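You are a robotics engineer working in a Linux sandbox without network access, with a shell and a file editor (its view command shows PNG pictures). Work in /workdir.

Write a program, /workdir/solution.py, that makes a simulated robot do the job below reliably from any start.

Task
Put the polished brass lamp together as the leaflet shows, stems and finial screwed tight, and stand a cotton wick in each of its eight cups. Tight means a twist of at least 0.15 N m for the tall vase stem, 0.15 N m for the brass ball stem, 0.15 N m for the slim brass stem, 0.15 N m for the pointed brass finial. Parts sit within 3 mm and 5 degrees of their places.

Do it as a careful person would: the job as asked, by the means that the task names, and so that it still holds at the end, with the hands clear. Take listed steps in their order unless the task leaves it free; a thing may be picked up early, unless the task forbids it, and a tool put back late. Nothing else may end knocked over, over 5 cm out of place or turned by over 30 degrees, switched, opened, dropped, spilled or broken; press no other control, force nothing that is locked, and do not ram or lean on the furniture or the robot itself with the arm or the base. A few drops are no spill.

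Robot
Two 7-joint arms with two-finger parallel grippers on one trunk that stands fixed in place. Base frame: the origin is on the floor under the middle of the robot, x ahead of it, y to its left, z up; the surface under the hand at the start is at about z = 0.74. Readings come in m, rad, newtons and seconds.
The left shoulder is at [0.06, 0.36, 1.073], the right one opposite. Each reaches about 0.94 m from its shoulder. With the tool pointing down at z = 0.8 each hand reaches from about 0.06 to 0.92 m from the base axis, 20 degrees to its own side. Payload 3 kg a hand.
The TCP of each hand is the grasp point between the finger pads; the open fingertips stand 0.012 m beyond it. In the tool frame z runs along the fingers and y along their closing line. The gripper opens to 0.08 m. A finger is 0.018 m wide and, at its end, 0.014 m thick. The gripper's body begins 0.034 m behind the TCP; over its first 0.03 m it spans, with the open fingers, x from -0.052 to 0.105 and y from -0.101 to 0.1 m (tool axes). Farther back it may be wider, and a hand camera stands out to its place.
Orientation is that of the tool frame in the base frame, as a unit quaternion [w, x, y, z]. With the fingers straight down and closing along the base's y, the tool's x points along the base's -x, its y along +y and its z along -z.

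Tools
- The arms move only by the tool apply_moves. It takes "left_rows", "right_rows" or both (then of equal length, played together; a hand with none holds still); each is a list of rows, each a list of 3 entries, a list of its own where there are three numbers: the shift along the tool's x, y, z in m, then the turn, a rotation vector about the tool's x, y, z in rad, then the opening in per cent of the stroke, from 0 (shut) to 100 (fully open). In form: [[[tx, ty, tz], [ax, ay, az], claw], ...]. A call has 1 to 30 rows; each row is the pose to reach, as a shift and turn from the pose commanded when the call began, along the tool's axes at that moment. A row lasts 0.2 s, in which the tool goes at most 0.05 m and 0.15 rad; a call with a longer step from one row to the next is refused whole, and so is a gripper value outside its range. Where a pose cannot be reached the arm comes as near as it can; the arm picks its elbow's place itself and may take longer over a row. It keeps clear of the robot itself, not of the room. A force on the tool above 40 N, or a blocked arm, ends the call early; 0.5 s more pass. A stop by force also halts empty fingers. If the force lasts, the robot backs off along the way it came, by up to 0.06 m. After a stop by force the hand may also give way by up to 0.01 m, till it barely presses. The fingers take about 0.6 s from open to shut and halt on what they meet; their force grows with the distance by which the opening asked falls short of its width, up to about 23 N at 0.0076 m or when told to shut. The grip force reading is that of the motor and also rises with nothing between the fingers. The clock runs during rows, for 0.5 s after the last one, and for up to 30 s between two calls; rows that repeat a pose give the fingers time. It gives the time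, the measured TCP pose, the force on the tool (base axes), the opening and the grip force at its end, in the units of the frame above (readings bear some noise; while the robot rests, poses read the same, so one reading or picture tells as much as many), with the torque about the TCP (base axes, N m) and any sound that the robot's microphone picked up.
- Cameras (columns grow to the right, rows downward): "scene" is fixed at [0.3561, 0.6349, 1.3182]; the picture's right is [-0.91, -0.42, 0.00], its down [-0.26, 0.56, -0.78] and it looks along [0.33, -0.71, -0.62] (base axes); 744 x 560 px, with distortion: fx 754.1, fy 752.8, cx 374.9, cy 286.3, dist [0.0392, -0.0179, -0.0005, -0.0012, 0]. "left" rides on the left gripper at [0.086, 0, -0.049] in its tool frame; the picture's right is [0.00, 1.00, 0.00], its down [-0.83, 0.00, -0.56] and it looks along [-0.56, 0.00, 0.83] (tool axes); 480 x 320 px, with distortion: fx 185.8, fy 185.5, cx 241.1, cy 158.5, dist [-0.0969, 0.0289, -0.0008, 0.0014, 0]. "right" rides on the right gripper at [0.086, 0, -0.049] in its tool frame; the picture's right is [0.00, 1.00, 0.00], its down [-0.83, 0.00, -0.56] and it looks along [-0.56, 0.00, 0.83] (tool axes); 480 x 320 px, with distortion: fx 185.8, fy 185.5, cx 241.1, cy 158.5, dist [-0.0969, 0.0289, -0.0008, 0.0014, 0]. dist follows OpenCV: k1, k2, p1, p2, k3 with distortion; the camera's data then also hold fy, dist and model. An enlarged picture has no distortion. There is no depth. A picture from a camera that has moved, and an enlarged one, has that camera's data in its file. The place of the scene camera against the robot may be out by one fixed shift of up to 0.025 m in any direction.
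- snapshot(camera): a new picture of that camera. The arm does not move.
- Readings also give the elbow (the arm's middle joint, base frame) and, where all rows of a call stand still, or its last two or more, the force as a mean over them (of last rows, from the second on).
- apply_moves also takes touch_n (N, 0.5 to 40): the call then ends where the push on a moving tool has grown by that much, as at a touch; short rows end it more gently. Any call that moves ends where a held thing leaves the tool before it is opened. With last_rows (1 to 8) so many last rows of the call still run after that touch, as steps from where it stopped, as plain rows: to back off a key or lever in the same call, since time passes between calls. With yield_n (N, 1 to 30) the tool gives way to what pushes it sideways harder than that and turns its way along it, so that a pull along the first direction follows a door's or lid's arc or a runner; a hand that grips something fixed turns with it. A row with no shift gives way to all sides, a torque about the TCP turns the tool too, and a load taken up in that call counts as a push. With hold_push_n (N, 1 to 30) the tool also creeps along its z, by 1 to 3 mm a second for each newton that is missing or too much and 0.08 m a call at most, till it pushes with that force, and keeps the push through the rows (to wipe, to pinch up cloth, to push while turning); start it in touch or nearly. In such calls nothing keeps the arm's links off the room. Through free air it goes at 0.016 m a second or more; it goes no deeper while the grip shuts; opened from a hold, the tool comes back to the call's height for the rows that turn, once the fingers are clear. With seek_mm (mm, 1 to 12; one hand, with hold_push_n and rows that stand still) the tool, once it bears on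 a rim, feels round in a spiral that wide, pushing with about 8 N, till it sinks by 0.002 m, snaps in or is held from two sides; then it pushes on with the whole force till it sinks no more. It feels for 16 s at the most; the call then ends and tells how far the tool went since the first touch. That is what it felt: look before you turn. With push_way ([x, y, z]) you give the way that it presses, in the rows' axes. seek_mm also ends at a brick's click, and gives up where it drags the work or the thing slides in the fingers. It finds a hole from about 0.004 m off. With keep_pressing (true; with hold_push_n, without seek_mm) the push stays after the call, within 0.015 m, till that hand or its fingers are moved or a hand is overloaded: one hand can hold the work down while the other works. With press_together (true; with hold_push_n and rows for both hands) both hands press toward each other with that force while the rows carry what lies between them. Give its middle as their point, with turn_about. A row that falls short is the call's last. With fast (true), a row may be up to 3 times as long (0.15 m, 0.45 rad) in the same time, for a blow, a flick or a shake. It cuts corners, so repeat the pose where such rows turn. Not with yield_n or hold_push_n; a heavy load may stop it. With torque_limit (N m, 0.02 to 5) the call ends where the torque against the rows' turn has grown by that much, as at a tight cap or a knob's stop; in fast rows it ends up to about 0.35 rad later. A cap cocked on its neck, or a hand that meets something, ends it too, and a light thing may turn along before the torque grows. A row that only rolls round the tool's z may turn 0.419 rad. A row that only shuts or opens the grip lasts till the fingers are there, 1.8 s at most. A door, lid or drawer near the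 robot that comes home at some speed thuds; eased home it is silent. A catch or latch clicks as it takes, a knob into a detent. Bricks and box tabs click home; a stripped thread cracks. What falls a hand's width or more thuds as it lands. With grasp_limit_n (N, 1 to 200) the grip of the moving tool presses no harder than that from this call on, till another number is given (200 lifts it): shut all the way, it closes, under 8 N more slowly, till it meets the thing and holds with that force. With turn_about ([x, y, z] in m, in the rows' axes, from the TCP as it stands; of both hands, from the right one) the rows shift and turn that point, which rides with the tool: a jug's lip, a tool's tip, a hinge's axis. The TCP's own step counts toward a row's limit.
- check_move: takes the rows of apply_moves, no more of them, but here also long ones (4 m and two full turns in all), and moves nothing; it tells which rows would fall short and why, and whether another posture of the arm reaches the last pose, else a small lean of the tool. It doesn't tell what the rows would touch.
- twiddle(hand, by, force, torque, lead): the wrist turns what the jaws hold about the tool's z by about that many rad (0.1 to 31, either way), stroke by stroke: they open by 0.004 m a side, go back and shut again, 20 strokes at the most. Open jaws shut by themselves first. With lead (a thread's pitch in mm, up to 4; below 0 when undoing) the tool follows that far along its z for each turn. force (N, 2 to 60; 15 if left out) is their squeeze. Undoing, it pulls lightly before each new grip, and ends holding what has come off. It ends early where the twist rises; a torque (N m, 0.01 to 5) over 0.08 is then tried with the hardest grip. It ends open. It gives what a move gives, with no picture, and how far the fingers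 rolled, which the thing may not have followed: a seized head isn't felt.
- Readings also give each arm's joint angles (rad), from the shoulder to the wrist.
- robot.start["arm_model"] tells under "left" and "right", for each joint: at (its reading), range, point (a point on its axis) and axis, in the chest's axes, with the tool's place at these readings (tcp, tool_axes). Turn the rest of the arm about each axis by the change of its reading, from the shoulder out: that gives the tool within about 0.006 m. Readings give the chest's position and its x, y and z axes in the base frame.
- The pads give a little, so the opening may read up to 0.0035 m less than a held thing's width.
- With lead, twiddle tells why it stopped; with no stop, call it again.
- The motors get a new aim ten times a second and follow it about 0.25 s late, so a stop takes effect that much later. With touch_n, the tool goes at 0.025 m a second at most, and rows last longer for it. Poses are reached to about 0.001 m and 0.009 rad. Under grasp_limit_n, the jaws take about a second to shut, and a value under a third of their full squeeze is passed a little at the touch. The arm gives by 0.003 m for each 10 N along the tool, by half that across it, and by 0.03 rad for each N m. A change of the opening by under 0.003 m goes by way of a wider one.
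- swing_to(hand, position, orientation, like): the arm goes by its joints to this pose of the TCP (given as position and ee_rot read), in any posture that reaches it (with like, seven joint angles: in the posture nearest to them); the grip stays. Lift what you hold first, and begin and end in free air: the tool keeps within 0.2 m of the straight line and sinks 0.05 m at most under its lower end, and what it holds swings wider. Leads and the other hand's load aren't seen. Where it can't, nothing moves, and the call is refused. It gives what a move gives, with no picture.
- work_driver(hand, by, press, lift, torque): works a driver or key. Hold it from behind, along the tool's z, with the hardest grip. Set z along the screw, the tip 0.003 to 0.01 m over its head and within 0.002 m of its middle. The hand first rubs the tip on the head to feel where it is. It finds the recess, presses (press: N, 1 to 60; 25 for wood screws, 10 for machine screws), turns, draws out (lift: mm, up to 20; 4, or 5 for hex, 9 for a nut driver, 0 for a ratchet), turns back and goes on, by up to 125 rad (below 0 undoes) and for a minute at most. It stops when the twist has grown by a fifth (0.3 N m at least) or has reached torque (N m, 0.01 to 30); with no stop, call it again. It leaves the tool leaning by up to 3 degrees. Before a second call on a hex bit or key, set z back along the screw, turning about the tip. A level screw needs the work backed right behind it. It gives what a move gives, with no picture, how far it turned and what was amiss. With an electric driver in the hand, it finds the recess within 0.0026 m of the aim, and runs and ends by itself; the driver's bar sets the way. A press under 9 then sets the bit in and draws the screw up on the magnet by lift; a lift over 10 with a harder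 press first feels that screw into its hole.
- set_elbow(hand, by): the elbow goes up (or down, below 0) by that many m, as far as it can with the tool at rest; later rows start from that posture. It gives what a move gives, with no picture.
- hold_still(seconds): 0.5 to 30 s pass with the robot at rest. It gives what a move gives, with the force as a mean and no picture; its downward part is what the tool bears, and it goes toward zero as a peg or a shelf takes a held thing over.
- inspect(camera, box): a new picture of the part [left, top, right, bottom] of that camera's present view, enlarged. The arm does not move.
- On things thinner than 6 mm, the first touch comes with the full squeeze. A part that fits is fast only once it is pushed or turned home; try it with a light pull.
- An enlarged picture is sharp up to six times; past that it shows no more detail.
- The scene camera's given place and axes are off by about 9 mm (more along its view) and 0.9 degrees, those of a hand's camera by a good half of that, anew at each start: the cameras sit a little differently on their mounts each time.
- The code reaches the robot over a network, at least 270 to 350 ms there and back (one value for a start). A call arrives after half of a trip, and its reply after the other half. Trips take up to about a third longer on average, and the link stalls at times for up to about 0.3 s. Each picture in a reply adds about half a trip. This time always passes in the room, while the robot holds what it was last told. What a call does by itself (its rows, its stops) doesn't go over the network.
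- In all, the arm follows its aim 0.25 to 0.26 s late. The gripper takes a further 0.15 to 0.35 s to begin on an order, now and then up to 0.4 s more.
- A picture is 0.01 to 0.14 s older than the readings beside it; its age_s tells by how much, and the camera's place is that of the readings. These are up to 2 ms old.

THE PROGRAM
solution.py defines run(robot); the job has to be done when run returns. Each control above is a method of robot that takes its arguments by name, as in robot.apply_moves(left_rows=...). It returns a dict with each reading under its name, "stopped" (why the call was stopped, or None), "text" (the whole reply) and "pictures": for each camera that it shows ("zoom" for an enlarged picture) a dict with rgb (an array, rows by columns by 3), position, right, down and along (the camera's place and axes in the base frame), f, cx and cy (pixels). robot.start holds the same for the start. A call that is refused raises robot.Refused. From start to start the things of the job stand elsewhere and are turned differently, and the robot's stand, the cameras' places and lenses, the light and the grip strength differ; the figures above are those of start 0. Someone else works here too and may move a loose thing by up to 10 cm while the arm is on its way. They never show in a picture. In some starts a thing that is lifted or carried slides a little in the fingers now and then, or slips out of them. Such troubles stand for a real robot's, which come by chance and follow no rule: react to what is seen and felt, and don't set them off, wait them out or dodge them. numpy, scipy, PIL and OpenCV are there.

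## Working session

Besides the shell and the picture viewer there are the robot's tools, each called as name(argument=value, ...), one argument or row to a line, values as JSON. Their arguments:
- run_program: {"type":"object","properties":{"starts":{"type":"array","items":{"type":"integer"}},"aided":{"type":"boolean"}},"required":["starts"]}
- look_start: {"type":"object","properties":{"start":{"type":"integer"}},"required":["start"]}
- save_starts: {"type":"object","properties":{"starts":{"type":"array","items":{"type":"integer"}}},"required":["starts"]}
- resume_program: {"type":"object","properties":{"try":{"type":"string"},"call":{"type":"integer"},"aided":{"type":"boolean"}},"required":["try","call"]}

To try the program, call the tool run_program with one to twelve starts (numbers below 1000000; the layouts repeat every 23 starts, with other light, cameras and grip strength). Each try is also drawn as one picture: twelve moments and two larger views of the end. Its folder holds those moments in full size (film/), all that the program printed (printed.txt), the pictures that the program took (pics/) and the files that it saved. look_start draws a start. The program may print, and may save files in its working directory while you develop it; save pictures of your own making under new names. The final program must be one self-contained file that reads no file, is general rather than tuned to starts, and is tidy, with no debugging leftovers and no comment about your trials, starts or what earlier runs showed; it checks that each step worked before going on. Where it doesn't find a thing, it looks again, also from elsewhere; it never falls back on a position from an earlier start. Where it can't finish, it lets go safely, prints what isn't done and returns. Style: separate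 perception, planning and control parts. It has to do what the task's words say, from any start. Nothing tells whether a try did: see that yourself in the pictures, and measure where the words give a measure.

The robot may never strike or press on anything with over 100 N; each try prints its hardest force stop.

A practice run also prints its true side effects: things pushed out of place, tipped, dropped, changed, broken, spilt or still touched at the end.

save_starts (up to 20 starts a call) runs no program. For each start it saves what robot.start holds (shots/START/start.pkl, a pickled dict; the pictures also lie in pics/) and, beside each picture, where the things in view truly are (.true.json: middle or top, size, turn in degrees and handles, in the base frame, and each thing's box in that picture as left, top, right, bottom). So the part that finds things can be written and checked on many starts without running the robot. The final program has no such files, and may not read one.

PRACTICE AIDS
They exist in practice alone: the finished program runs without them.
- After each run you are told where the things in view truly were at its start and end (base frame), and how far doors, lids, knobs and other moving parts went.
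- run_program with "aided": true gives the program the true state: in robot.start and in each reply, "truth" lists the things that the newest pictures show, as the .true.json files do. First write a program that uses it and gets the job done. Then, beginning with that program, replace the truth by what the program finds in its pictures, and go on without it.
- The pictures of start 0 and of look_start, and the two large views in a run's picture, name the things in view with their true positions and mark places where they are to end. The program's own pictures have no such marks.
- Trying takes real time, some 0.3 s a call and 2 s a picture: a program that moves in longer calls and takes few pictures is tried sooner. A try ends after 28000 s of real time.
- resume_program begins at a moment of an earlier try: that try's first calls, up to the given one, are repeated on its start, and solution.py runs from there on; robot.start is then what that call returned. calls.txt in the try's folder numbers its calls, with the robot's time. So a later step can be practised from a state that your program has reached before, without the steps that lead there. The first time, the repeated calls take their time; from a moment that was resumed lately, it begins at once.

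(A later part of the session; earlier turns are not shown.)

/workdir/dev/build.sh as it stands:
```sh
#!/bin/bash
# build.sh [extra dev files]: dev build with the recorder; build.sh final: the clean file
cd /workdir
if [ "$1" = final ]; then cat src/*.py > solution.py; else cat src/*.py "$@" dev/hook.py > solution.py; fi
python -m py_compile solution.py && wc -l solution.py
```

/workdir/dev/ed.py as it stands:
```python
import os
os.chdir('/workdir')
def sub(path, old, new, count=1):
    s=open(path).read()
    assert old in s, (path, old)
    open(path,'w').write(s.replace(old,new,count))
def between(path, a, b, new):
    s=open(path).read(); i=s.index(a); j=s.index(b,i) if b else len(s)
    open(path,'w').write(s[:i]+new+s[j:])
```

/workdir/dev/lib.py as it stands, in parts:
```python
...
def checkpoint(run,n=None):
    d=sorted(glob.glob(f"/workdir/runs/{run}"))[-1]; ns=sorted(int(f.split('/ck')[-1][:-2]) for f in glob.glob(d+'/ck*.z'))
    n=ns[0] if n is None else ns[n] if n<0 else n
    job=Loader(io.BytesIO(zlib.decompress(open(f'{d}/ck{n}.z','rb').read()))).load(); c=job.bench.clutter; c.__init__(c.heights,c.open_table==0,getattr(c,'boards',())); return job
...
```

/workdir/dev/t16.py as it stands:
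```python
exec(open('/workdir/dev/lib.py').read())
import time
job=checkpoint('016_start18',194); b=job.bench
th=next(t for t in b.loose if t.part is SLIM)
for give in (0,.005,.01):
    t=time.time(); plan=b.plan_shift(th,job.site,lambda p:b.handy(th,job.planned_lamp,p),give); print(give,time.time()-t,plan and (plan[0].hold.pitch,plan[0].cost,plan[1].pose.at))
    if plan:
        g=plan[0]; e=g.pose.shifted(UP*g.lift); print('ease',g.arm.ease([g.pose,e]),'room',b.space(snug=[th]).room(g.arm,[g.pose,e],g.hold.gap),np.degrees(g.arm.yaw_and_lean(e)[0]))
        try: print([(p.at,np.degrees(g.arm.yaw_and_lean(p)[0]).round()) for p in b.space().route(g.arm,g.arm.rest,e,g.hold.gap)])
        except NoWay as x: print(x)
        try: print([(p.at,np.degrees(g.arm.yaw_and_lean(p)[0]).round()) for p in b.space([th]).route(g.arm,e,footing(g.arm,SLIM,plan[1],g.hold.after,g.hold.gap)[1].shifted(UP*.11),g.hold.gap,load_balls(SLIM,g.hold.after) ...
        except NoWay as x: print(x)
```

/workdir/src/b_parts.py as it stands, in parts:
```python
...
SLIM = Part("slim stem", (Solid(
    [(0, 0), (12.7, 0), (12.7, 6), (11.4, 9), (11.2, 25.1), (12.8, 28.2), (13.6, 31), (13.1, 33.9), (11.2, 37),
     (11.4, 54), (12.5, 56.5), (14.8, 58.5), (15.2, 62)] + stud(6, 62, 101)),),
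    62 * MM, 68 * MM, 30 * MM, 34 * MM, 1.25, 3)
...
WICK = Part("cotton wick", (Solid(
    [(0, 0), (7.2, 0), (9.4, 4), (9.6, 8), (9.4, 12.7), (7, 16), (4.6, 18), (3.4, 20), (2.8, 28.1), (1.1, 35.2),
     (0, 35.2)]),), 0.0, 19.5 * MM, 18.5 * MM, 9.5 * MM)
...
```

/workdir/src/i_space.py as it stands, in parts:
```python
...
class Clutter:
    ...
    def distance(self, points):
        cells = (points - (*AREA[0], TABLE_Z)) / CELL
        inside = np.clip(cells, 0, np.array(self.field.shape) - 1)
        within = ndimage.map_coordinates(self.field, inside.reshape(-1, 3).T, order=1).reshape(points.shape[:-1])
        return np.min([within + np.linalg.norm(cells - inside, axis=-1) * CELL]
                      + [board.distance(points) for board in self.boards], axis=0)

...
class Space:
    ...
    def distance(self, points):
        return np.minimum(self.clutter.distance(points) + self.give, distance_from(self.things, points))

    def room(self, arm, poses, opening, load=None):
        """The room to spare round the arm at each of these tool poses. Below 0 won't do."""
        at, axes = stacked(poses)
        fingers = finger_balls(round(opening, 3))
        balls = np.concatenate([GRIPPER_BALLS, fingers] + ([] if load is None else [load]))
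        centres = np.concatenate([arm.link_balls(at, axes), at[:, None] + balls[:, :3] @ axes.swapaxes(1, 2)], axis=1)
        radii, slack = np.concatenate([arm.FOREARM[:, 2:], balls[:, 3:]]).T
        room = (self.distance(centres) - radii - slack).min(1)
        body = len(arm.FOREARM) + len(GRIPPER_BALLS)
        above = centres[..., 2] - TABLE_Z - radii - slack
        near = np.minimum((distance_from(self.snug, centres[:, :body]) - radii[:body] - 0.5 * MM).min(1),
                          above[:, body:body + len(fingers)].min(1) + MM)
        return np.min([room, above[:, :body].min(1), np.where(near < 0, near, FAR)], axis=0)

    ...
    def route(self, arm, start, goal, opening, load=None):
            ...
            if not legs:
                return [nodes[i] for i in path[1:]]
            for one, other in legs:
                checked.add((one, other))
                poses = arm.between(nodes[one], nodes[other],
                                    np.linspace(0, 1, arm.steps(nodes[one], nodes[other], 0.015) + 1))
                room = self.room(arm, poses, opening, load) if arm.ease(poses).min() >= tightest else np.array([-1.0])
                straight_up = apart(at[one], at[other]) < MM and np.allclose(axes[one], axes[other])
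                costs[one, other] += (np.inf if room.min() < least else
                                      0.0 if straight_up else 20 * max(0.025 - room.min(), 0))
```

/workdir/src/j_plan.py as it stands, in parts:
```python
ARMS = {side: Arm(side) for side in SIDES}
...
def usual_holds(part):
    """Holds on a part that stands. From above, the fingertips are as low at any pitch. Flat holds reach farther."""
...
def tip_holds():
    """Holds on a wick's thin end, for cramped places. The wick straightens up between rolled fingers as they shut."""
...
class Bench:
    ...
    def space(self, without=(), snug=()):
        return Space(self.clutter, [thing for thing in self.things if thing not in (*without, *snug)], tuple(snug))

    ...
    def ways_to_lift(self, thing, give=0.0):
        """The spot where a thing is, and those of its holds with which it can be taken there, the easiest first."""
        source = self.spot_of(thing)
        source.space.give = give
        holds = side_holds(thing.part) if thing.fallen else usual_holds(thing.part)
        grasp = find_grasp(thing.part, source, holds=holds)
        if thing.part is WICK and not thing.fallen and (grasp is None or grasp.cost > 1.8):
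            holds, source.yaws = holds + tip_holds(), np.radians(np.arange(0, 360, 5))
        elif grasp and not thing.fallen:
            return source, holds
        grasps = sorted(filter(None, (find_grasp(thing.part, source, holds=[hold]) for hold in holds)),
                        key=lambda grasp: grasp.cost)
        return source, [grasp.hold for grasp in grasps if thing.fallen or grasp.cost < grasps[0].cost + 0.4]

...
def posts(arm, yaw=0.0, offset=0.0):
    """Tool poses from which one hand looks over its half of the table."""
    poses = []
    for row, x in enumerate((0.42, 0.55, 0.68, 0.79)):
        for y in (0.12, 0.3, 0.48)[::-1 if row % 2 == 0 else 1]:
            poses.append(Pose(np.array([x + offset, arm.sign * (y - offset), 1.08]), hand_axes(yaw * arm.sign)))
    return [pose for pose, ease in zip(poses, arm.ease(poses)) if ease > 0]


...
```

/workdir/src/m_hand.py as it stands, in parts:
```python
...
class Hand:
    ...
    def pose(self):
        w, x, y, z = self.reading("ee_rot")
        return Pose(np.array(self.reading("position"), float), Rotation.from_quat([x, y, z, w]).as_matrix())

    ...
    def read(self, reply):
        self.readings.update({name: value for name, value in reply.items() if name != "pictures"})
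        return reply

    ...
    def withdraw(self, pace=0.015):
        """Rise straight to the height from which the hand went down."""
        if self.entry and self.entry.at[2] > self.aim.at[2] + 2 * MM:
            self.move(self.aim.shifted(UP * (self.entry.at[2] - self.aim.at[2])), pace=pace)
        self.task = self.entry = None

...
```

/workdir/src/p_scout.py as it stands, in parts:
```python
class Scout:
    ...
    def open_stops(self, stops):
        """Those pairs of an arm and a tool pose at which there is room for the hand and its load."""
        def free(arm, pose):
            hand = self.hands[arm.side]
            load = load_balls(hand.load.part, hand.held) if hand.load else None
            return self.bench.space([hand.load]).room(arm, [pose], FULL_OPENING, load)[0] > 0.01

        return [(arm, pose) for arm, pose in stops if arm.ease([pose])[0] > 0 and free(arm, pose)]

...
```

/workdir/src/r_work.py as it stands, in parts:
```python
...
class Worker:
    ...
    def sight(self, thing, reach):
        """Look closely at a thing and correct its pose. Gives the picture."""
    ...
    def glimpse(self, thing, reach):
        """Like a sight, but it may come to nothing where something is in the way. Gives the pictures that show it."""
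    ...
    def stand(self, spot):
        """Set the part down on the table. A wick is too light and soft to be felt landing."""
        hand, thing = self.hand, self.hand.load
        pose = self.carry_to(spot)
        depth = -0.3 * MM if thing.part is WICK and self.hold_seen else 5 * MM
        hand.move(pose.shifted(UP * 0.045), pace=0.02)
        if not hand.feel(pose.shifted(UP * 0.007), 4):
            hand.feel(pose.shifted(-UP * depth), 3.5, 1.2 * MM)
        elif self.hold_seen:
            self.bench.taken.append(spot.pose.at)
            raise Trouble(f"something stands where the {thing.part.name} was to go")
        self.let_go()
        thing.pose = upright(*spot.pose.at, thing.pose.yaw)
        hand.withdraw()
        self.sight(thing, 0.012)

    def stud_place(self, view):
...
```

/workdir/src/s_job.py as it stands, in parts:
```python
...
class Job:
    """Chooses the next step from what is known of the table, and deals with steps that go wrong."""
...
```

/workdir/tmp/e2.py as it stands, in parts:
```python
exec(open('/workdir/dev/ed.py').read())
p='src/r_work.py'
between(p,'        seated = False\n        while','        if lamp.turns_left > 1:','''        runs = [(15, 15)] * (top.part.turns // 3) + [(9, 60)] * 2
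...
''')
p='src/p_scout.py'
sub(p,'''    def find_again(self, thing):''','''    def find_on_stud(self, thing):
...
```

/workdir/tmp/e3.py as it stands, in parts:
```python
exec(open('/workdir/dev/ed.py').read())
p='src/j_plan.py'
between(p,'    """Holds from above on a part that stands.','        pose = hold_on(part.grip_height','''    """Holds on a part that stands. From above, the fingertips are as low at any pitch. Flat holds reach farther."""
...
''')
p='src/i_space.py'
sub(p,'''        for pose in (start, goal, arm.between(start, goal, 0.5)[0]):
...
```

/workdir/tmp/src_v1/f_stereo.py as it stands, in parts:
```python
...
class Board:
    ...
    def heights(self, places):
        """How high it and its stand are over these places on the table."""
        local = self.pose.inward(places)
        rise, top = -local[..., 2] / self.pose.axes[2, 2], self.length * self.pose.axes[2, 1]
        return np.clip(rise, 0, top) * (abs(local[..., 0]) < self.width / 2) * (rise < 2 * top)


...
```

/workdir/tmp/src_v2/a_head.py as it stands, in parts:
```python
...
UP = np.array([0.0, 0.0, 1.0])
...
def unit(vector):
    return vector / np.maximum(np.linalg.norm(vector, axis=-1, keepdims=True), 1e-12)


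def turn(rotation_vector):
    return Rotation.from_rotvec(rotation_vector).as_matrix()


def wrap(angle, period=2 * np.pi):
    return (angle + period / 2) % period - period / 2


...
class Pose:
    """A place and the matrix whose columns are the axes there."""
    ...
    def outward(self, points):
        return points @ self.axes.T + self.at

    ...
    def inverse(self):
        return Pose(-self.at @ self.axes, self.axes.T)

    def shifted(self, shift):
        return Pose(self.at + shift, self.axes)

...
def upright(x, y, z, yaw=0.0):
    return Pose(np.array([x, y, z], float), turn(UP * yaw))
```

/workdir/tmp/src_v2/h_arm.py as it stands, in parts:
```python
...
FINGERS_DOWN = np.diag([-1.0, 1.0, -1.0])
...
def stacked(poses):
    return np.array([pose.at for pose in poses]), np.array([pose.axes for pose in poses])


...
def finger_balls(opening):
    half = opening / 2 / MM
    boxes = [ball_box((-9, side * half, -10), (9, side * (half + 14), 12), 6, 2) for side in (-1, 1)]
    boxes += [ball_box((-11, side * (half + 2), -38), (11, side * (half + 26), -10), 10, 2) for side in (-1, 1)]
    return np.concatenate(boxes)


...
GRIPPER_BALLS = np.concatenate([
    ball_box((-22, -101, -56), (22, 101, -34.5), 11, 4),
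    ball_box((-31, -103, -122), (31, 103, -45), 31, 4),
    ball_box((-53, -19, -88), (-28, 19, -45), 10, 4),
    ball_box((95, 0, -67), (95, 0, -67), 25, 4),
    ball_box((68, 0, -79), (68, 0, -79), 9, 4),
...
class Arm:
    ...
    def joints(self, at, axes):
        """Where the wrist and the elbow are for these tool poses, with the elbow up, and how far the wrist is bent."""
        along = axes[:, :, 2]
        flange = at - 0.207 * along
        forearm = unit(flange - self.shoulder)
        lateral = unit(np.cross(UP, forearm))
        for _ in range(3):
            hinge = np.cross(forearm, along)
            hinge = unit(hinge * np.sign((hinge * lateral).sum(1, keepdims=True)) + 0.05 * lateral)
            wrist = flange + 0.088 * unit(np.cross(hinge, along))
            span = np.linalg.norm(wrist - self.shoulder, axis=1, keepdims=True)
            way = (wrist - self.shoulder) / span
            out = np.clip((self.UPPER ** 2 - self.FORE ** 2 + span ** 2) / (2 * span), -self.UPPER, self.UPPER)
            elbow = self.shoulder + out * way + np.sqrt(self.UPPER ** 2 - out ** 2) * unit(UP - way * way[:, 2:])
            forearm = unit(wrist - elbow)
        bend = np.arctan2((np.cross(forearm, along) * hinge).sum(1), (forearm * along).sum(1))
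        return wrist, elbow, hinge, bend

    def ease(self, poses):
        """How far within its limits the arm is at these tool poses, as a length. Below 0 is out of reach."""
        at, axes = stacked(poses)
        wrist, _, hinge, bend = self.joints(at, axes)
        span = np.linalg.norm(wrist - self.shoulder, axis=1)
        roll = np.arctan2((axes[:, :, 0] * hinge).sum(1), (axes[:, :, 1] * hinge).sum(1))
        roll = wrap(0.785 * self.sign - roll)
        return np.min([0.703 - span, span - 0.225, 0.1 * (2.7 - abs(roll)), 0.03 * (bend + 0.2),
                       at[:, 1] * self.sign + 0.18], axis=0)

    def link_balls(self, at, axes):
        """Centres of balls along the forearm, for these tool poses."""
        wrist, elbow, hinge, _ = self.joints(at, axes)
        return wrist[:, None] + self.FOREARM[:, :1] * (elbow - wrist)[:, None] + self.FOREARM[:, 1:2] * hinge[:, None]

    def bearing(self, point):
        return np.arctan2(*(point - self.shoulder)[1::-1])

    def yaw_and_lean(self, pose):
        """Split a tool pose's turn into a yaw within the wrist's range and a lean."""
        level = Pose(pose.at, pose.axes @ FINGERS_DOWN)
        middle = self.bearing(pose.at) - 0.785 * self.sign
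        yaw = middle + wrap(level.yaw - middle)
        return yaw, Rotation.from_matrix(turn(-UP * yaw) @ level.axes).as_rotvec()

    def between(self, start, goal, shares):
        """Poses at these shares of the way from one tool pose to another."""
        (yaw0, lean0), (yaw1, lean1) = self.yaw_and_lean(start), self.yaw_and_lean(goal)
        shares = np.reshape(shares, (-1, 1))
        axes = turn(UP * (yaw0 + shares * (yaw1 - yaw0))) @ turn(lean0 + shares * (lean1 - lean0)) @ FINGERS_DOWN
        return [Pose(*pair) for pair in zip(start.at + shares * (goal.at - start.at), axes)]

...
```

```bash
cd /workdir; cat > dev/t17.py <<'E'
exec(open('/workdir/dev/lib.py').read())
job=checkpoint('016_start18',194); b=job.bench
th=next(t for t in b.loose if t.part is SLIM); arm=ARMS['left']; sp=b.space(snug=[th]); bd=b.clutter.boards[0]
print(b.clutter.heights[130:150,200:220].max())
for pitch in(-.9,-1.05,-1.2,-1.35,.7,.85):
  for yaw in ((-210,-220,-225,-230,-240) if pitch<0 else (-30,-40,-50,-60)):
    h=next(h for h in usual_holds(SLIM) if h.pitch==pitch); p=upright(*th.pose.at,np.radians(yaw))@h.before.inverse()
    at,axes=stacked([p]); balls=np.r_[GRIPPER_BALLS,finger_balls(h.gap)]; c=p.outward(balls[:,:3]); d=sp.distance(c)-balls[:,3]; db=bd.distance(c)-balls[:,3]; i=d.argmin()
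    w,_,hinge,bend=arm.joints(at,axes); roll=wrap(.785-np.arctan2((axes[:,:,0]*hinge).sum(1),(axes[:,:,1]*hinge).sum(1)))
    print(pitch,yaw,'span %.3f roll %.2f bend %.2f'%(np.linalg.norm(w-arm.shoulder),roll[0],bend[0]),'clear %.1f board %.1f'%(d[i]*1e3,db.min()*1e3),(balls[i]*1e3).round(),'room %.1f'%(sp.room(arm,[p],h.gap)[0]*1e3))
E
python dev/t17.py; python - <<'E'
import pickle,glob
s=pickle.load(open(sorted(glob.glob('/workdir/shots/*/start.pkl'))[0],'rb'))
for side in('left','right'): print([j['range'] for j in s['arm_model'][side]['joints']] if 'joints' in s['arm_model'][side] else s['arm_model'][side].keys())
E
```

```text
0.0
-0.9 -210 span 0.694 roll 2.70 bend 0.50 clear -11.4 board -11.4 [ 11.  64. -45.  11.   4.] room -15.4
-0.9 -220 span 0.703 roll 2.56 bend 0.70 clear -2.2 board -2.2 [ 11.  64. -45.  11.   4.] room -6.2
-0.9 -225 span 0.709 roll 2.53 bend 0.81 clear 3.7 board 3.7 [ 11.  64. -45.  11.   4.] room -0.3
-0.9 -230 span 0.716 roll 2.52 bend 0.94 clear 7.4 board 7.4 [ 3. 30.  6.  6.  2.] room 3.5
-0.9 -240 span 0.735 roll 2.45 bend 1.16 clear 6.8 board 6.8 [ 95.   0. -67.  25.   4.] room 2.8
-1.05 -210 span 0.693 roll 2.42 bend 0.48 clear -11.7 board -11.7 [ 11.  64. -45.  11.   4.] room -15.7
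-1.05 -220 span 0.701 roll 2.35 bend 0.68 clear -0.8 board -0.8 [  0.  77. -45.  11.   4.] room -4.8
-1.05 -225 span 0.707 roll 2.34 bend 0.79 clear 4.0 board 4.0 [ 11.  77. -45.  11.   4.] room 0.0
-1.05 -230 span 0.715 roll 2.36 bend 0.92 clear 7.3 board 7.3 [ 3. 30.  6.  6.  2.] room 5.3
-1.05 -240 span 0.735 roll 2.35 bend 1.15 clear 11.0 board 11.0 [ 3. 30.  6.  6.  2.] room 9.0
-1.2 -210 span 0.690 roll 2.37 bend 0.48 clear -10.9 board -10.9 [-11.  77. -45.  11.   4.] room -14.9
-1.2 -220 span 0.700 roll 2.14 bend 0.72 clear -0.7 board -0.7 [  0.  77. -45.  11.   4.] room -4.7
-1.2 -225 span 0.707 roll 2.17 bend 0.82 clear 5.8 board 5.8 [ 3. 30.  6.  6.  2.] room 1.8
-1.2 -230 span 0.715 roll 2.21 bend 0.94 clear 7.3 board 7.3 [ 3. 30.  6.  6.  2.] room 1.9
-1.2 -240 span 0.737 roll 2.25 bend 1.16 clear 11.0 board 11.0 [ 3. 30.  6.  6.  2.] room 1.7
-1.35 -210 span 0.797 roll -1.07 bend -0.74 clear -14.1 board -14.1 [-11.  77. -45.  11.   4.] room -45.9
-1.35 -220 span 0.700 roll 2.15 bend 0.77 clear -1.5 board -1.5 [-11.  77. -45.  11.   4.] room -28.0
-1.35 -225 span 0.708 roll 2.16 bend 0.87 clear 3.3 board 3.3 [-11.  90. -45.  11.   4.] room -28.9
-1.35 -230 span 0.717 roll 2.11 bend 0.98 clear 7.5 board 7.5 [ 3. 30.  6.  6.  2.] room -20.0
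-1.35 -240 span 0.741 roll 2.16 bend 1.19 clear 11.1 board 11.1 [ 3. 30.  6.  6.  2.] room -22.6
0.7 -30 span 0.702 roll -0.14 bend 0.65 clear -14.5 board -14.5 [-11. -64. -45.  11.   4.] room -18.5
0.7 -40 span 0.711 roll -0.31 bend 0.82 clear -7.7 board -7.7 [-11. -64. -45.  11.   4.] room -11.7
0.7 -50 span 0.724 roll -0.41 bend 1.06 clear 3.5 board 3.5 [-11. -64. -45.  11.   4.] room -0.5
0.7 -60 span 0.740 roll -0.57 bend 1.19 clear 11.4 board 11.4 [ -3. -30.   6.   6.   2.] room 9.4
0.85 -30 span 0.695 roll -0.36 bend 0.53 clear -12.0 board -12.0 [-11. -64. -45.  11.   4.] room -16.0
0.85 -40 span 0.704 roll -0.51 bend 0.72 clear -3.4 board -3.4 [-11. -64. -45.  11.   4.] room -7.4
0.85 -50 span 0.718 roll -0.57 bend 0.96 clear 7.5 board 7.5 [ -3. -30.   6.   6.   2.] room 4.3
0.85 -60 span 0.736 roll -0.66 bend 1.16 clear 11.2 board 11.2 [ -3. -30.   6.   6.   2.] room 9.2
dict_keys(['at', 'range', 'point', 'axis', 'slides', 'tcp', 'tool_axes'])
dict_keys(['at', 'range', 'point', 'axis', 'slides', 'tcp', 'tool_axes'])
```

```bash
cd /workdir; cat > dev/x5.py <<'E'

def run(robot):
    job=Job(robot); hand=job.hands['left']; arm=hand.arm
    for pitch,yaw in((-1.2,-220),(-1.2,-225),(-1.2,-228),(-1.2,-230),(-1.05,-225),(-1.05,-230),(.85,-45),(.85,-50)):
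        h=next(h for h in usual_holds(SLIM) if h.pitch==pitch); p=upright(.9333,.3645,.74,np.radians(yaw))@h.before.inverse()
        mid=Pose(np.array([.7153,.3942,1.06]),p.axes)
        poses=arm.between(hand.aim,mid,np.arange(1,13)/12)+[p.shifted(UP*.25),p.shifted(UP*.11),p.shifted(UP*.05),p]
        rows=[]
        for q in poses:
            s=hand.aim.inverse()@q; rows.append([s.at.tolist(),Rotation.from_matrix(s.axes).as_rotvec().tolist(),100])
        print(pitch,yaw,arm.ease([p]).round(4),robot.check_move(left_rows=rows)['text'][:250].replace('\n',' | '))
E
dev/build.sh dev/x5.py
```

```text
2852 solution.py
```

run_program(
  starts=[18],
  aided=true,
)

```text
start 18: the program ran to its end; ended at 6 s after 10 calls; force stops 0; side effects: none; picture: runs/017_start18/film.png
truly, at the start (base frame, m): brass lamp foot middle [0.638, 0.091, 0.778], turned 90.0 degrees; brass bell collar middle [0.472, 0.394, 0.75], turned 59.0 degrees; flat brass ring middle [0.521, -0.198, 0.747], turned 146.0 degrees; five-cup oil dish middle [0.699, 0.262, 0.754], turned -95.0 degrees; three-cup oil dish middle [0.704, 0.436, 0.754], turned -108.0 degrees; cotton wick middle [0.532, 0.132, 0.757], turned -132.0 degrees; cotton wick middle [0.56, -0.047, 0.757], turned 9.0 degrees; cotton wick middle [0.538, 0.043, 0.757], turned 12.0 degrees; cotton wick middle [0.593, -0.199, 0.757], turned -123.0 degrees; cotton wick middle [0.713, -0.347, 0.757], turned 78.0 degrees; cotton wick middle [0.63, -0.042, 0.757], turned -146.0 degrees; cotton wick middle [0.738, 0.127, 0.757], turned -96.0 degrees; cotton wick middle [0.649, -0.196, 0.757], turned -21.0 degrees; tall vase stem middle [0.761, 0.019, 0.785], turned -20.0 degrees; brass ball stem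 middle [0.616, -0.136, 0.779], turned 108.0 degrees; slim brass stem middle [0.933, 0.365, 0.79], turned -31.0 degrees
truly, at the end (base frame, m): brass lamp foot middle [0.638, 0.091, 0.778], turned 90.0 degrees; brass bell collar middle [0.472, 0.394, 0.75], turned 59.0 degrees; flat brass ring middle [0.521, -0.198, 0.747], turned 146.0 degrees; five-cup oil dish middle [0.699, 0.262, 0.754], turned -95.0 degrees; three-cup oil dish middle [0.704, 0.436, 0.754], turned -108.0 degrees; cotton wick middle [0.532, 0.132, 0.757], turned -132.0 degrees; cotton wick middle [0.56, -0.047, 0.757], turned 9.0 degrees; cotton wick middle [0.538, 0.043, 0.757], turned 12.0 degrees; cotton wick middle [0.593, -0.199, 0.757], turned -123.0 degrees; cotton wick middle [0.713, -0.347, 0.757], turned 78.0 degrees; cotton wick middle [0.63, -0.042, 0.757], turned -146.0 degrees; cotton wick middle [0.738, 0.127, 0.757], turned -96.0 degrees; cotton wick middle [0.649, -0.196, 0.757], turned -21.0 degrees; tall vase stem middle [0.761, 0.019, 0.785], turned -20.0 degrees; brass ball stem middle [0.616, -0.136, 0.779], turned 108.0 degrees; slim brass stem middle [0.933, 0.365, 0.79], turned -31.0 degrees
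-1.2 -220 [0.0028] every row is in reach
-1.2 -225 [-0.0038] every row is in reach
-1.2 -228 [-0.0086] every row is in reach
-1.2 -230 [-0.0121] every row is in reach
-1.05 -225 [-0.0043] every row is in reach
-1.05 -230 [-0.012] every row is in reach
0.85 -45 [-0.0073] every row is in reach
0.85 -50 [-0.0146] every row is in reach
```

```bash
cd /workdir; cat > tmp/e4.py <<'E'
exec(open('/workdir/dev/ed.py').read())
sub('src/h_arm.py','[0.703 - span, span','[0.6 * (0.713 - span), span')
p='src/j_plan.py'
sub(p,'arm.ease(poses)) if ease > 0]','arm.ease(poses)) if ease > 0.006]')
sub(p,'''        if thing.part is WICK and not thing.fallen and (grasp is None or grasp.cost > 1.8):
            holds, source.yaws = holds + tip_holds(), np.radians(np.arange(0, 360, 5))
        elif grasp and not thing.fallen:
            return source, holds
''','''        if not thing.fallen:
            if grasp and grasp.cost < 1.8:
                return source, holds
            holds = holds + tip_holds() * (thing.part is WICK)
            source.yaws = np.r_[source.yaws, source.yaws + np.radians(5)]
''')
sub('src/p_scout.py','if arm.ease([pose])[0] > 0 and free','if arm.ease([pose])[0] > 0.006 and free')
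p='src/r_work.py'
sub(p,'''        hand.withdraw()
        self.sight(thing, 0.012)
''','''        hand.withdraw()
        self.glimpse(thing, 0.012)
''')
E
python tmp/e4.py; python dev/t16.py; cat dev/t11.py; ls tmp/b*.pkl | wc -l; ls -d runs/01[3-6]*
```

```text
0 0.9155991077423096 (-1.05, np.float64(2.7585620553935537), array([0.62, 0.36, 0.74]))
ease [0.0035 0.0145] room [0.     0.0038] 135.00002435275
[(array([0.9333, 0.3645, 0.975 ]), np.float64(135.0)), (array([0.9333, 0.3645, 0.915 ]), np.float64(135.0))]
[(array([0.9333, 0.3645, 0.975 ]), np.float64(135.0)), (array([0.62 , 0.36 , 0.915]), np.float64(30.0))]
0.005 0.9222557544708252 (-0.9, np.float64(3.5210776012214096), array([0.62, 0.36, 0.74]))
ease [0.0025 0.011 ] room [-0.0003  0.0039] 135.00002435275
[(array([0.9333, 0.3645, 0.9805]), np.float64(135.0)), (array([0.9333, 0.3645, 0.9205]), np.float64(135.0))]
[(array([0.9333, 0.3645, 0.9805]), np.float64(135.0)), (array([0.7153, 0.3942, 0.9205]), np.float64(135.0)), (array([0.62  , 0.36  , 0.9205]), np.float64(0.0))]
0.01 1.2185337543487549 (-1.05, np.float64(4.7703188770221985), array([0.62, 0.36, 0.74]))
ease [0.0072 0.0188] room [-0.0048  0.0024] -219.99997564725
[(array([0.7153, 0.3942, 1.06  ]), np.float64(-220.0)), (array([0.9333, 0.3645, 1.055 ]), np.float64(-220.0)), (array([0.9333, 0.3645, 0.915 ]), np.float64(-220.0))]
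[(array([0.9333, 0.3645, 1.055 ]), np.float64(-220.0)), (array([0.7153, 0.3942, 1.06  ]), np.float64(-220.0)), (array([0.38, 0.44, 1.1 ]), np.float64(0.0)), (array([0.62 , 0.36 , 0.915]), np.float64(30.0))]
# planning only: the job with teleporting skills
exec(open('/workdir/dev/lib.py').read())
exec(open('/workdir/dev/mock.py').read())
import time
def nm(a):
    if isinstance(a,Thing): return a.part.name.split()[0 if a.part is not WICK else 1]+str(a.pose.at[:2].round(2))
    if isinstance(a,np.ndarray): return str(a[:2].round(2))
    return '%.2f'%a if isinstance(a,float) else str(a)
OUT=[]
def note(*a):
    if a[0] in('SHIFT','TROUBLE'): print('  ',*map(nm,a),flush=True)
    elif a[0] in('PART','WICK'): OUT.append(nm(a[1])[:4]+a[2][0]+'%.1f'%a[-1])
def _move(s,*g,pace=0):
    s.aim=g[-1]
    if s.load: s.load.pose=s.aim@s.held
Hand.move=_move; Hand.pose=property(lambda s:getattr(s,'aim',s.arm.rest)); Hand.read=lambda s,r:r
def _take(s,t,g):
    h=s.hand; h.opening=g.hold.gap; h.enter(g.pose,UP*g.lift,s.bench.space()); h.aim=g.pose; h.take_up(t,g.hold,g.hold.after); h.withdraw()
Hand.width=property(lambda s:s.hold.width if getattr(s,'load',None) else getattr(s,'opening',.08))
Worker.take=_take; Worker.check_hold=lambda s:False
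def _stand(s,spot):
    t=s.hand.load; p=s.carry_to(spot); s.hand.load=None; t.pose=upright(*spot.pose.at,(p@s.hand.held).yaw); s.hand.withdraw()
def _mount(s,spot):
    t=s.hand.load; _stand(s,spot); s.bench.forget(t); s.bench.lamp.parts.append(t)
def _screw(s,g):
    s.hand.enter(g.pose,UP*g.lift,s.bench.space()); s.bench.lamp.tight.add(s.bench.lamp.parts[-1].part); s.hand.withdraw()
def _set(s,spot,d,c):
    t=s.hand.load; _stand(s,spot); s.bench.forget(t); s.bench.lamp.wicks[d,c]=t
Worker.stand,Worker.mount,Worker.screw,Worker.set_wick=_stand,_mount,_screw,_set; Worker.wick_astray=lambda *a:False
def _confirm(s,t): return any(s.visit(s.bench.vantages(t,2)))
Scout.confirm=_confirm
for s in sys.argv[1:]:
    b=pickle.load(open(f'tmp/b{s}.pkl','rb')); t0=time.time(); OUT.clear(); print('==',s,flush=True)
    job=Job(Mock([])); job.bench=job.scout.bench=b
    try: job.build()
    except Hopeless as e: print('HOPELESS',e)
    job.stand_clear(); print('  ',*OUT,job.undone(),round(time.time()-t0))
14
runs/013_start8
runs/014_start1
runs/014_start16
runs/014_start18
runs/014_start2
runs/014_start4
runs/014_start7
runs/015_start0
runs/015_start10
runs/015_start11
runs/015_start3
runs/015_start5
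runs/015_start6
runs/015_start8
runs/015_start9
runs/016_start0
runs/016_start12
runs/016_start14
runs/016_start15
runs/016_start17
runs/016_start18
runs/016_start19
runs/016_start7
```

```bash
cd /workdir; cat > dev/t18.py <<'E'
exec(open('/workdir/dev/lib.py').read())
arm=ARMS['left']; h=next(h for h in usual_holds(SLIM) if h.pitch==-1.05); p=(upright(.9333,.3645,.74,np.radians(135))@h.before.inverse()).shifted(UP*.17)
ps=arm.between(arm.rest,p,np.linspace(0,1,21)); at,axes=stacked(ps); w,_,hinge,bend=arm.joints(at,axes)
roll=wrap(.785-np.arctan2((axes[:,:,0]*hinge).sum(1),(axes[:,:,1]*hinge).sum(1)))
print(roll.round(2),bend.round(2),arm.ease(ps).round(3),sep='\n')
E
python dev/t18.py
```

```text
[0.54 0.69 0.83 0.95 1.07 1.18 1.29 1.4  1.5  1.61 1.71 1.81 1.91 2.   2.08 2.16 2.23 2.29 2.35 2.41 2.48]
[1.42 1.43 1.44 1.47 1.5  1.54 1.57 1.6  1.62 1.64 1.63 1.62 1.59 1.54 1.47 1.4  1.3  1.2  1.09 0.97 0.84]
[0.049 0.049 0.049 0.05  0.051 0.052 0.053 0.054 0.055 0.055 0.055 0.055 0.054 0.05  0.045 0.04  0.037 0.033 0.029 0.023 0.017]
```

```bash
cd /workdir; sed -i 's/np.radians(135))@h.before.inverse()).shifted(UP\*.17)/np.radians(140))@h.before.inverse()).shifted(UP*.17); p=Pose(np.array([0.7153, 0.3942, 1.06  ]),p.axes)/' dev/t18.py; python dev/t18.py
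```

```text
[ 0.54  0.38  0.23  0.08 -0.07 -0.21 -0.34 -0.48 -0.62 -0.75 -0.88 -1.02 -1.17 -1.34 -1.57 -1.98 -2.33  2.63  2.38  2.44  2.24]
[1.42 1.44 1.46 1.48 1.48 1.47 1.44 1.39 1.31 1.22 1.1  0.95 0.78 0.59 0.38 0.17 0.04 0.09 0.28 0.5  0.74]
[0.049 0.049 0.05  0.05  0.05  0.05  0.049 0.048 0.045 0.043 0.039 0.034 0.029 0.024 0.018 0.011 0.007 0.007 0.015 0.021 0.028]
```

```bash
cd /workdir; cat > tmp/e5.py <<'E'
exec(open('/workdir/dev/ed.py').read())
p='src/h_arm.py'
sub(p,'''        """Where the wrist and the elbow are for these tool poses, with the elbow up, and how far the wrist is bent."""''',
'''        """For these tool poses, with the elbow up: where the wrist and the elbow are, and the axis of the wrist's bend."""''')
sub(p,'''        bend = np.arctan2((np.cross(forearm, along) * hinge).sum(1), (forearm * along).sum(1))
        return wrist, elbow, hinge, bend

''','''        return wrist, elbow, hinge

    def posture(self, poses):
        """How far the arm is stretched at these tool poses, and how far its wrist is bent and rolled."""
        at, axes = stacked(poses)
        wrist, elbow, hinge = self.joints(at, axes)
        forearm, along = unit(wrist - elbow), axes[:, :, 2]
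        bend = np.arctan2((np.cross(forearm, along) * hinge).sum(1), (forearm * along).sum(1))
        roll = np.arctan2((axes[:, :, 0] * hinge).sum(1), (axes[:, :, 1] * hinge).sum(1))
        return np.linalg.norm(wrist - self.shoulder, axis=1), bend, wrap(0.785 * self.sign - roll)

''')
between(p,'''        at, axes = stacked(poses)
        wrist, _, hinge, bend''','    def link_balls','''        span, bend, roll = self.posture(poses)
        return np.min([0.6 * (0.713 - span), span - 0.225, 0.1 * (2.7 - abs(roll)), 0.03 * (bend + 0.2),
                       [pose.at[1] * self.sign + 0.18 for pose in poses]], axis=0)

    def flips(self, poses):
        """Tell whether the wrist would have to spin round on its way through these poses."""
        return abs(np.diff(self.posture(poses)[2])).max() > 0.45

''')
sub(p,'wrist, elbow, hinge, _ = self.joints(at, axes)','wrist, elbow, hinge = self.joints(at, axes)')
sub(p,'''        middle = self.bearing(pose.at) - 0.785 * self.sign
        yaw = middle + wrap(level.yaw - middle)
''','''        rough = self.bearing(pose.at) - 0.785 * self.sign + self.posture([pose])[2][0]
        yaw = rough + wrap(level.yaw - rough)
''')
p='src/i_space.py'
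sub(p,'''                costs[one, other] += (np.inf if room.min() < least else
                                      0.0 if straight_up else 20 * max(0.025 - room.min(), 0))
''','''                costs[one, other] += (np.inf if room.min() < least else
                                      0.0 if straight_up else 20 * max(0.025 - room.min(), 0) + arm.flips(poses))
''')
E
python tmp/e5.py; python dev/t18.py 2>&1 | tail -1; python dev/t16.py; (python dev/t11.py 0 1 2 3 4 5 6 > tmp/o1.txt 2>&1 &) ; python dev/t11.py 7 8 9 10 11 16 18 > tmp/o2.txt 2>&1; sleep 20; grep -v SHIFT tmp/o1.txt tmp/o2.txt | cut -c1-220; grep -c SHIFT tmp/o1.txt tmp/o2.txt
```

```text
ValueError: not enough values to unpack (expected 4, got 3)
0 1.0592575073242188 (-1.05, np.float64(2.7585620553935537), array([0.62, 0.36, 0.74]))
ease [0.0035 0.0145] room [0.     0.0038] 135.00002435275
[(array([0.9333, 0.3645, 0.975 ]), np.float64(135.0)), (array([0.9333, 0.3645, 0.915 ]), np.float64(135.0))]
[(array([0.9333, 0.3645, 0.975 ]), np.float64(135.0)), (array([0.62 , 0.36 , 0.915]), np.float64(30.0))]
0.005 0.9920377731323242 (-0.9, np.float64(3.5210776012214096), array([0.62, 0.36, 0.74]))
ease [0.0025 0.011 ] room [-0.0003  0.0039] 135.00002435275
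[(array([0.9333, 0.3645, 0.9805]), np.float64(135.0)), (array([0.9333, 0.3645, 0.9205]), np.float64(135.0))]
[(array([0.9333, 0.3645, 0.9805]), np.float64(135.0)), (array([0.7153, 0.3942, 0.9205]), np.float64(135.0)), (array([0.62  , 0.36  , 0.9205]), np.float64(0.0))]
0.01 0.9618077278137207 (-1.05, np.float64(4.7703188770221985), array([0.62, 0.36, 0.74]))
ease [0.0072 0.0188] room [-0.0048  0.0024] 140.00002435275002
[(array([0.9333, 0.3645, 1.055 ]), np.float64(140.0)), (array([0.9333, 0.3645, 0.915 ]), np.float64(140.0))]
[(array([0.9333, 0.3645, 0.975 ]), np.float64(140.0)), (array([0.62 , 0.36 , 0.915]), np.float64(30.0))]
tmp/o1.txt:== 0
tmp/o1.txt:Traceback (most recent call last):
tmp/o1.txt:  File "/workdir/dev/t11.py", line 34, in <module>
tmp/o1.txt:    job=Job(Mock([])); job.bench=job.scout.bench=b
tmp/o1.txt:  File "/workdir/src/s_job.py", line 15, in __init__
tmp/o1.txt:    self.hands = {side: Hand(robot, side, readings) for side in SIDES}
tmp/o1.txt:                        ~~~~^^^^^^^^^^^^^^^^^^^^^^^
tmp/o1.txt:  File "/workdir/src/m_hand.py", line 45, in __init__
tmp/o1.txt:    self.usual_posture = self.reading("joint angles")
tmp/o1.txt:                         ~~~~~~~~~~~~^^^^^^^^^^^^^^^^
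tmp/o1.txt:  File "/workdir/src/m_hand.py", line 51, in reading
tmp/o1.txt:    return self.readings[f"{self.side}_{name}"]
tmp/o1.txt:           ~~~~~~~~~~~~~^^^^^^^^^^^^^^^^^^^^^^^
tmp/o1.txt:KeyError: 'left_joint angles'
tmp/o2.txt:== 7
tmp/o2.txt:Traceback (most recent call last):
tmp/o2.txt:  File "/workdir/dev/t11.py", line 34, in <module>
tmp/o2.txt:    job=Job(Mock([])); job.bench=job.scout.bench=b
tmp/o2.txt:  File "/workdir/src/s_job.py", line 15, in __init__
tmp/o2.txt:    self.hands = {side: Hand(robot, side, readings) for side in SIDES}
tmp/o2.txt:                        ~~~~^^^^^^^^^^^^^^^^^^^^^^^
tmp/o2.txt:  File "/workdir/src/m_hand.py", line 45, in __init__
tmp/o2.txt:    self.usual_posture = self.reading("joint angles")
tmp/o2.txt:                         ~~~~~~~~~~~~^^^^^^^^^^^^^^^^
tmp/o2.txt:  File "/workdir/src/m_hand.py", line 51, in reading
tmp/o2.txt:    return self.readings[f"{self.side}_{name}"]
tmp/o2.txt:           ~~~~~~~~~~~~~^^^^^^^^^^^^^^^^^^^^^^^
tmp/o2.txt:KeyError: 'left_joint angles'
tmp/o1.txt:0
tmp/o2.txt:0
```

```bash
cd /workdir; cat > tmp/e6.py <<'E'
exec(open('/workdir/dev/ed.py').read())
p='src/h_arm.py'
between(p,'    def between(self','    def legs','''    def turning(self, start, goal):
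        """The yaw and the lean of one tool pose, and how they change on the way to another."""
        (yaw, lean), (last_yaw, last_lean) = self.yaw_and_lean(start), self.yaw_and_lean(goal)
        swing = last_yaw - yaw
        return yaw, lean, wrap(swing) if abs(wrap(swing)) < 0.8 else swing, last_lean - lean

    def between(self, start, goal, shares):
        """Poses at these shares of the way from one tool pose to another."""
        yaw, lean, swing, tip = self.turning(start, goal)
        shares = np.reshape(shares, (-1, 1))
        axes = turn(UP * (yaw + shares * swing)) @ turn(lean + shares * tip) @ FINGERS_DOWN
        return [Pose(*pair) for pair in zip(start.at + shares * (goal.at - start.at), axes)]

    def steps(self, start, goal, pace):
        """How many rows a move takes."""
        _, lean, swing, tip = self.turning(start, goal)
        most_lean = np.linalg.norm([lean, lean + tip], axis=1).max()
        angle = np.hypot(swing, np.linalg.norm(tip) + 0.4 * abs(swing) * most_lean)
        return int(np.ceil(max(np.linalg.norm(goal.at - start.at) / pace, angle / 0.135, 1)))

''')
E
python tmp/e6.py; grep -n "elbow" dev/mock.py | cut -c1-250
```

```text
15:            r.update({k+'_position':p.at.round(4).tolist(),k+'_ee_rot':[q[3],*q[:3]],k+'_grip_width':round(s.w[k],4),k+'_grip_force':20. if s.hold[k] else 0.,k+'_ft_force':[0,0,0],k+'_ft_torque':[0,0,0],k+'_elbow':ARMS[k].joints(*stacked([p]))[1][
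68:    def set_elbow(s,**o): return s.reply()
```

```bash
cd /workdir; sed -i "15s/k+'_ft_force':/k+'_joint angles':[0]*7,k+'_ft_force':/" dev/mock.py; grep -n "TURNS" dev/mock.py | cut -c1-200;  (python dev/t11.py 0 1 2 3 4 5 6 > tmp/o1.txt 2>&1 &) ; python dev/t11.py 7 8 9 10 11 16 18 > tmp/o2.txt 2>&1; sleep 25; grep -hv SHIFT tmp/o1.txt tmp/o2.txt | cut -c1-220; grep -c SHIFT tmp/o1.txt tmp/o2.txt
```

```text
== 0
   bellr0.5 talll0.4 flatr0.4 balll0.4 fivel0.5 wickr1.1 wickl0.7 wickl0.4 wickr0.4 wickr0.7 sliml0.4 threl0.4 finil0.4 wickr0.8 wickr1.6 wickr1.3 [] 55
== 1
   belll0.4 talll0.4 flatl0.4 ballr0.4 fivel0.4 wickr0.8 wickl1.0 wickr0.4 wickr0.4 wickr0.4 sliml1.1 threl0.3 finir0.6 wickr0.8 wickr0.9 wickr1.0 [] 55
== 2
   belll0.4 tallr0.4 flatr0.4 ballr0.4 fivel1.2 wickr0.9 wickr0.4 wickr0.4 wickr0.4 wickr0.5 sliml0.9 threl0.5 finir0.4 wickr0.9 wickr0.8 wickr0.9 [] 31
== 3
   bellr0.4 tallr0.3 flatr0.4 ballr0.3 fivel1.1 wickr0.3 wickl0.4 wickl0.5 wickr0.7 wickr0.8 sliml0.4 threl0.4 finil0.4 wickl0.8 wickl0.9 wickl1.6 [] 56
== 4
   belll0.4 tallr0.4 flatl0.4 ballr0.4 fivel0.4 wickr1.1 wickl0.4 wickl0.4 wickr0.4 wickr0.4 sliml1.1 threl0.5 finil0.4 wickr1.2 wickr1.5 wickl0.9 [] 43
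== 5
   belll0.4 tallr0.6 flatl0.3 balll0.4 fivel0.4 wickr1.0 wickr0.7 wickl0.4 wickr0.4 wickr0.4 sliml0.4 threl0.4 finil0.8 wickr0.8 wickr0.9 wickr1.3 [] 38
== 6
   belll0.6 talll0.4 flatr0.4 ballr0.4 fivel0.4 wickr1.2 wickl1.0 wickl1.1 wickr1.0 wickr0.4 sliml0.7 threl0.6 finil0.4 wickl0.8 wickr0.8 wickr1.5 [] 33
== 7
   belll0.4 talll0.4 flatr0.5 ballr0.5 fivel0.4 wickr1.2 wickl0.8 wickl0.3 wickr0.6 wickr0.5 sliml0.4 threl0.4 finir0.4 wickr0.8 wickr1.6 wickr1.5 [] 75
== 8
   belll0.5 talll0.4 flatr0.4 ballr0.4 fivel0.4 wickr0.4 wickl0.4 wickl0.8 wickr0.4 wickr0.4 sliml0.4 threl0.4 finil0.4 wickr1.2 wickr0.9 wickr1.3 [] 48
== 9
   belll0.4 talll0.4 flatl0.5 ballr0.3 fivel0.5 wickl0.8 wickl0.4 wickl0.4 wickr0.5 wickr0.5 sliml0.4 threl0.5 finir0.4 wickr0.9 wickr0.8 wickr1.1 [] 44
== 10
   belll0.4 tallr0.3 flatr0.5 ballr0.5 fivel0.4 wickr1.4 wickl0.4 wickl0.4 wickr0.4 wickr0.5 sliml0.4 threl0.4 finir0.6 wickr0.8 wickr0.8 wickr1.5 [] 47
== 11
   bellr0.5 talll0.4 flatr0.5 ballr0.4 fivel0.7 wickr0.5 wickr0.9 wickr0.4 wickr0.4 wickr0.6 sliml0.6 threl0.5 finil0.4 wickr1.0 wickr1.0 wickr1.4 [] 60
== 16
   belll0.5 talll0.4 flatr0.5 ballr0.3 fiver0.6 wickl0.9 wickr0.5 wickr0.5 wickr0.4 wickr0.7 sliml1.0 threl0.9 finir0.3 wickr0.8 wickr0.9 wickr1.8 [] 29
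== 18
   belll0.5 talll0.8 flatr0.4 balll0.4 fivel0.4 wickr1.2 wickl0.7 wickr1.0 wickr0.4 wickr0.4 sliml0.3 threl0.4 finir0.3 wickr0.9 wickl0.9 wickr1.3 [] 40
tmp/o1.txt:30
tmp/o2.txt:35
```

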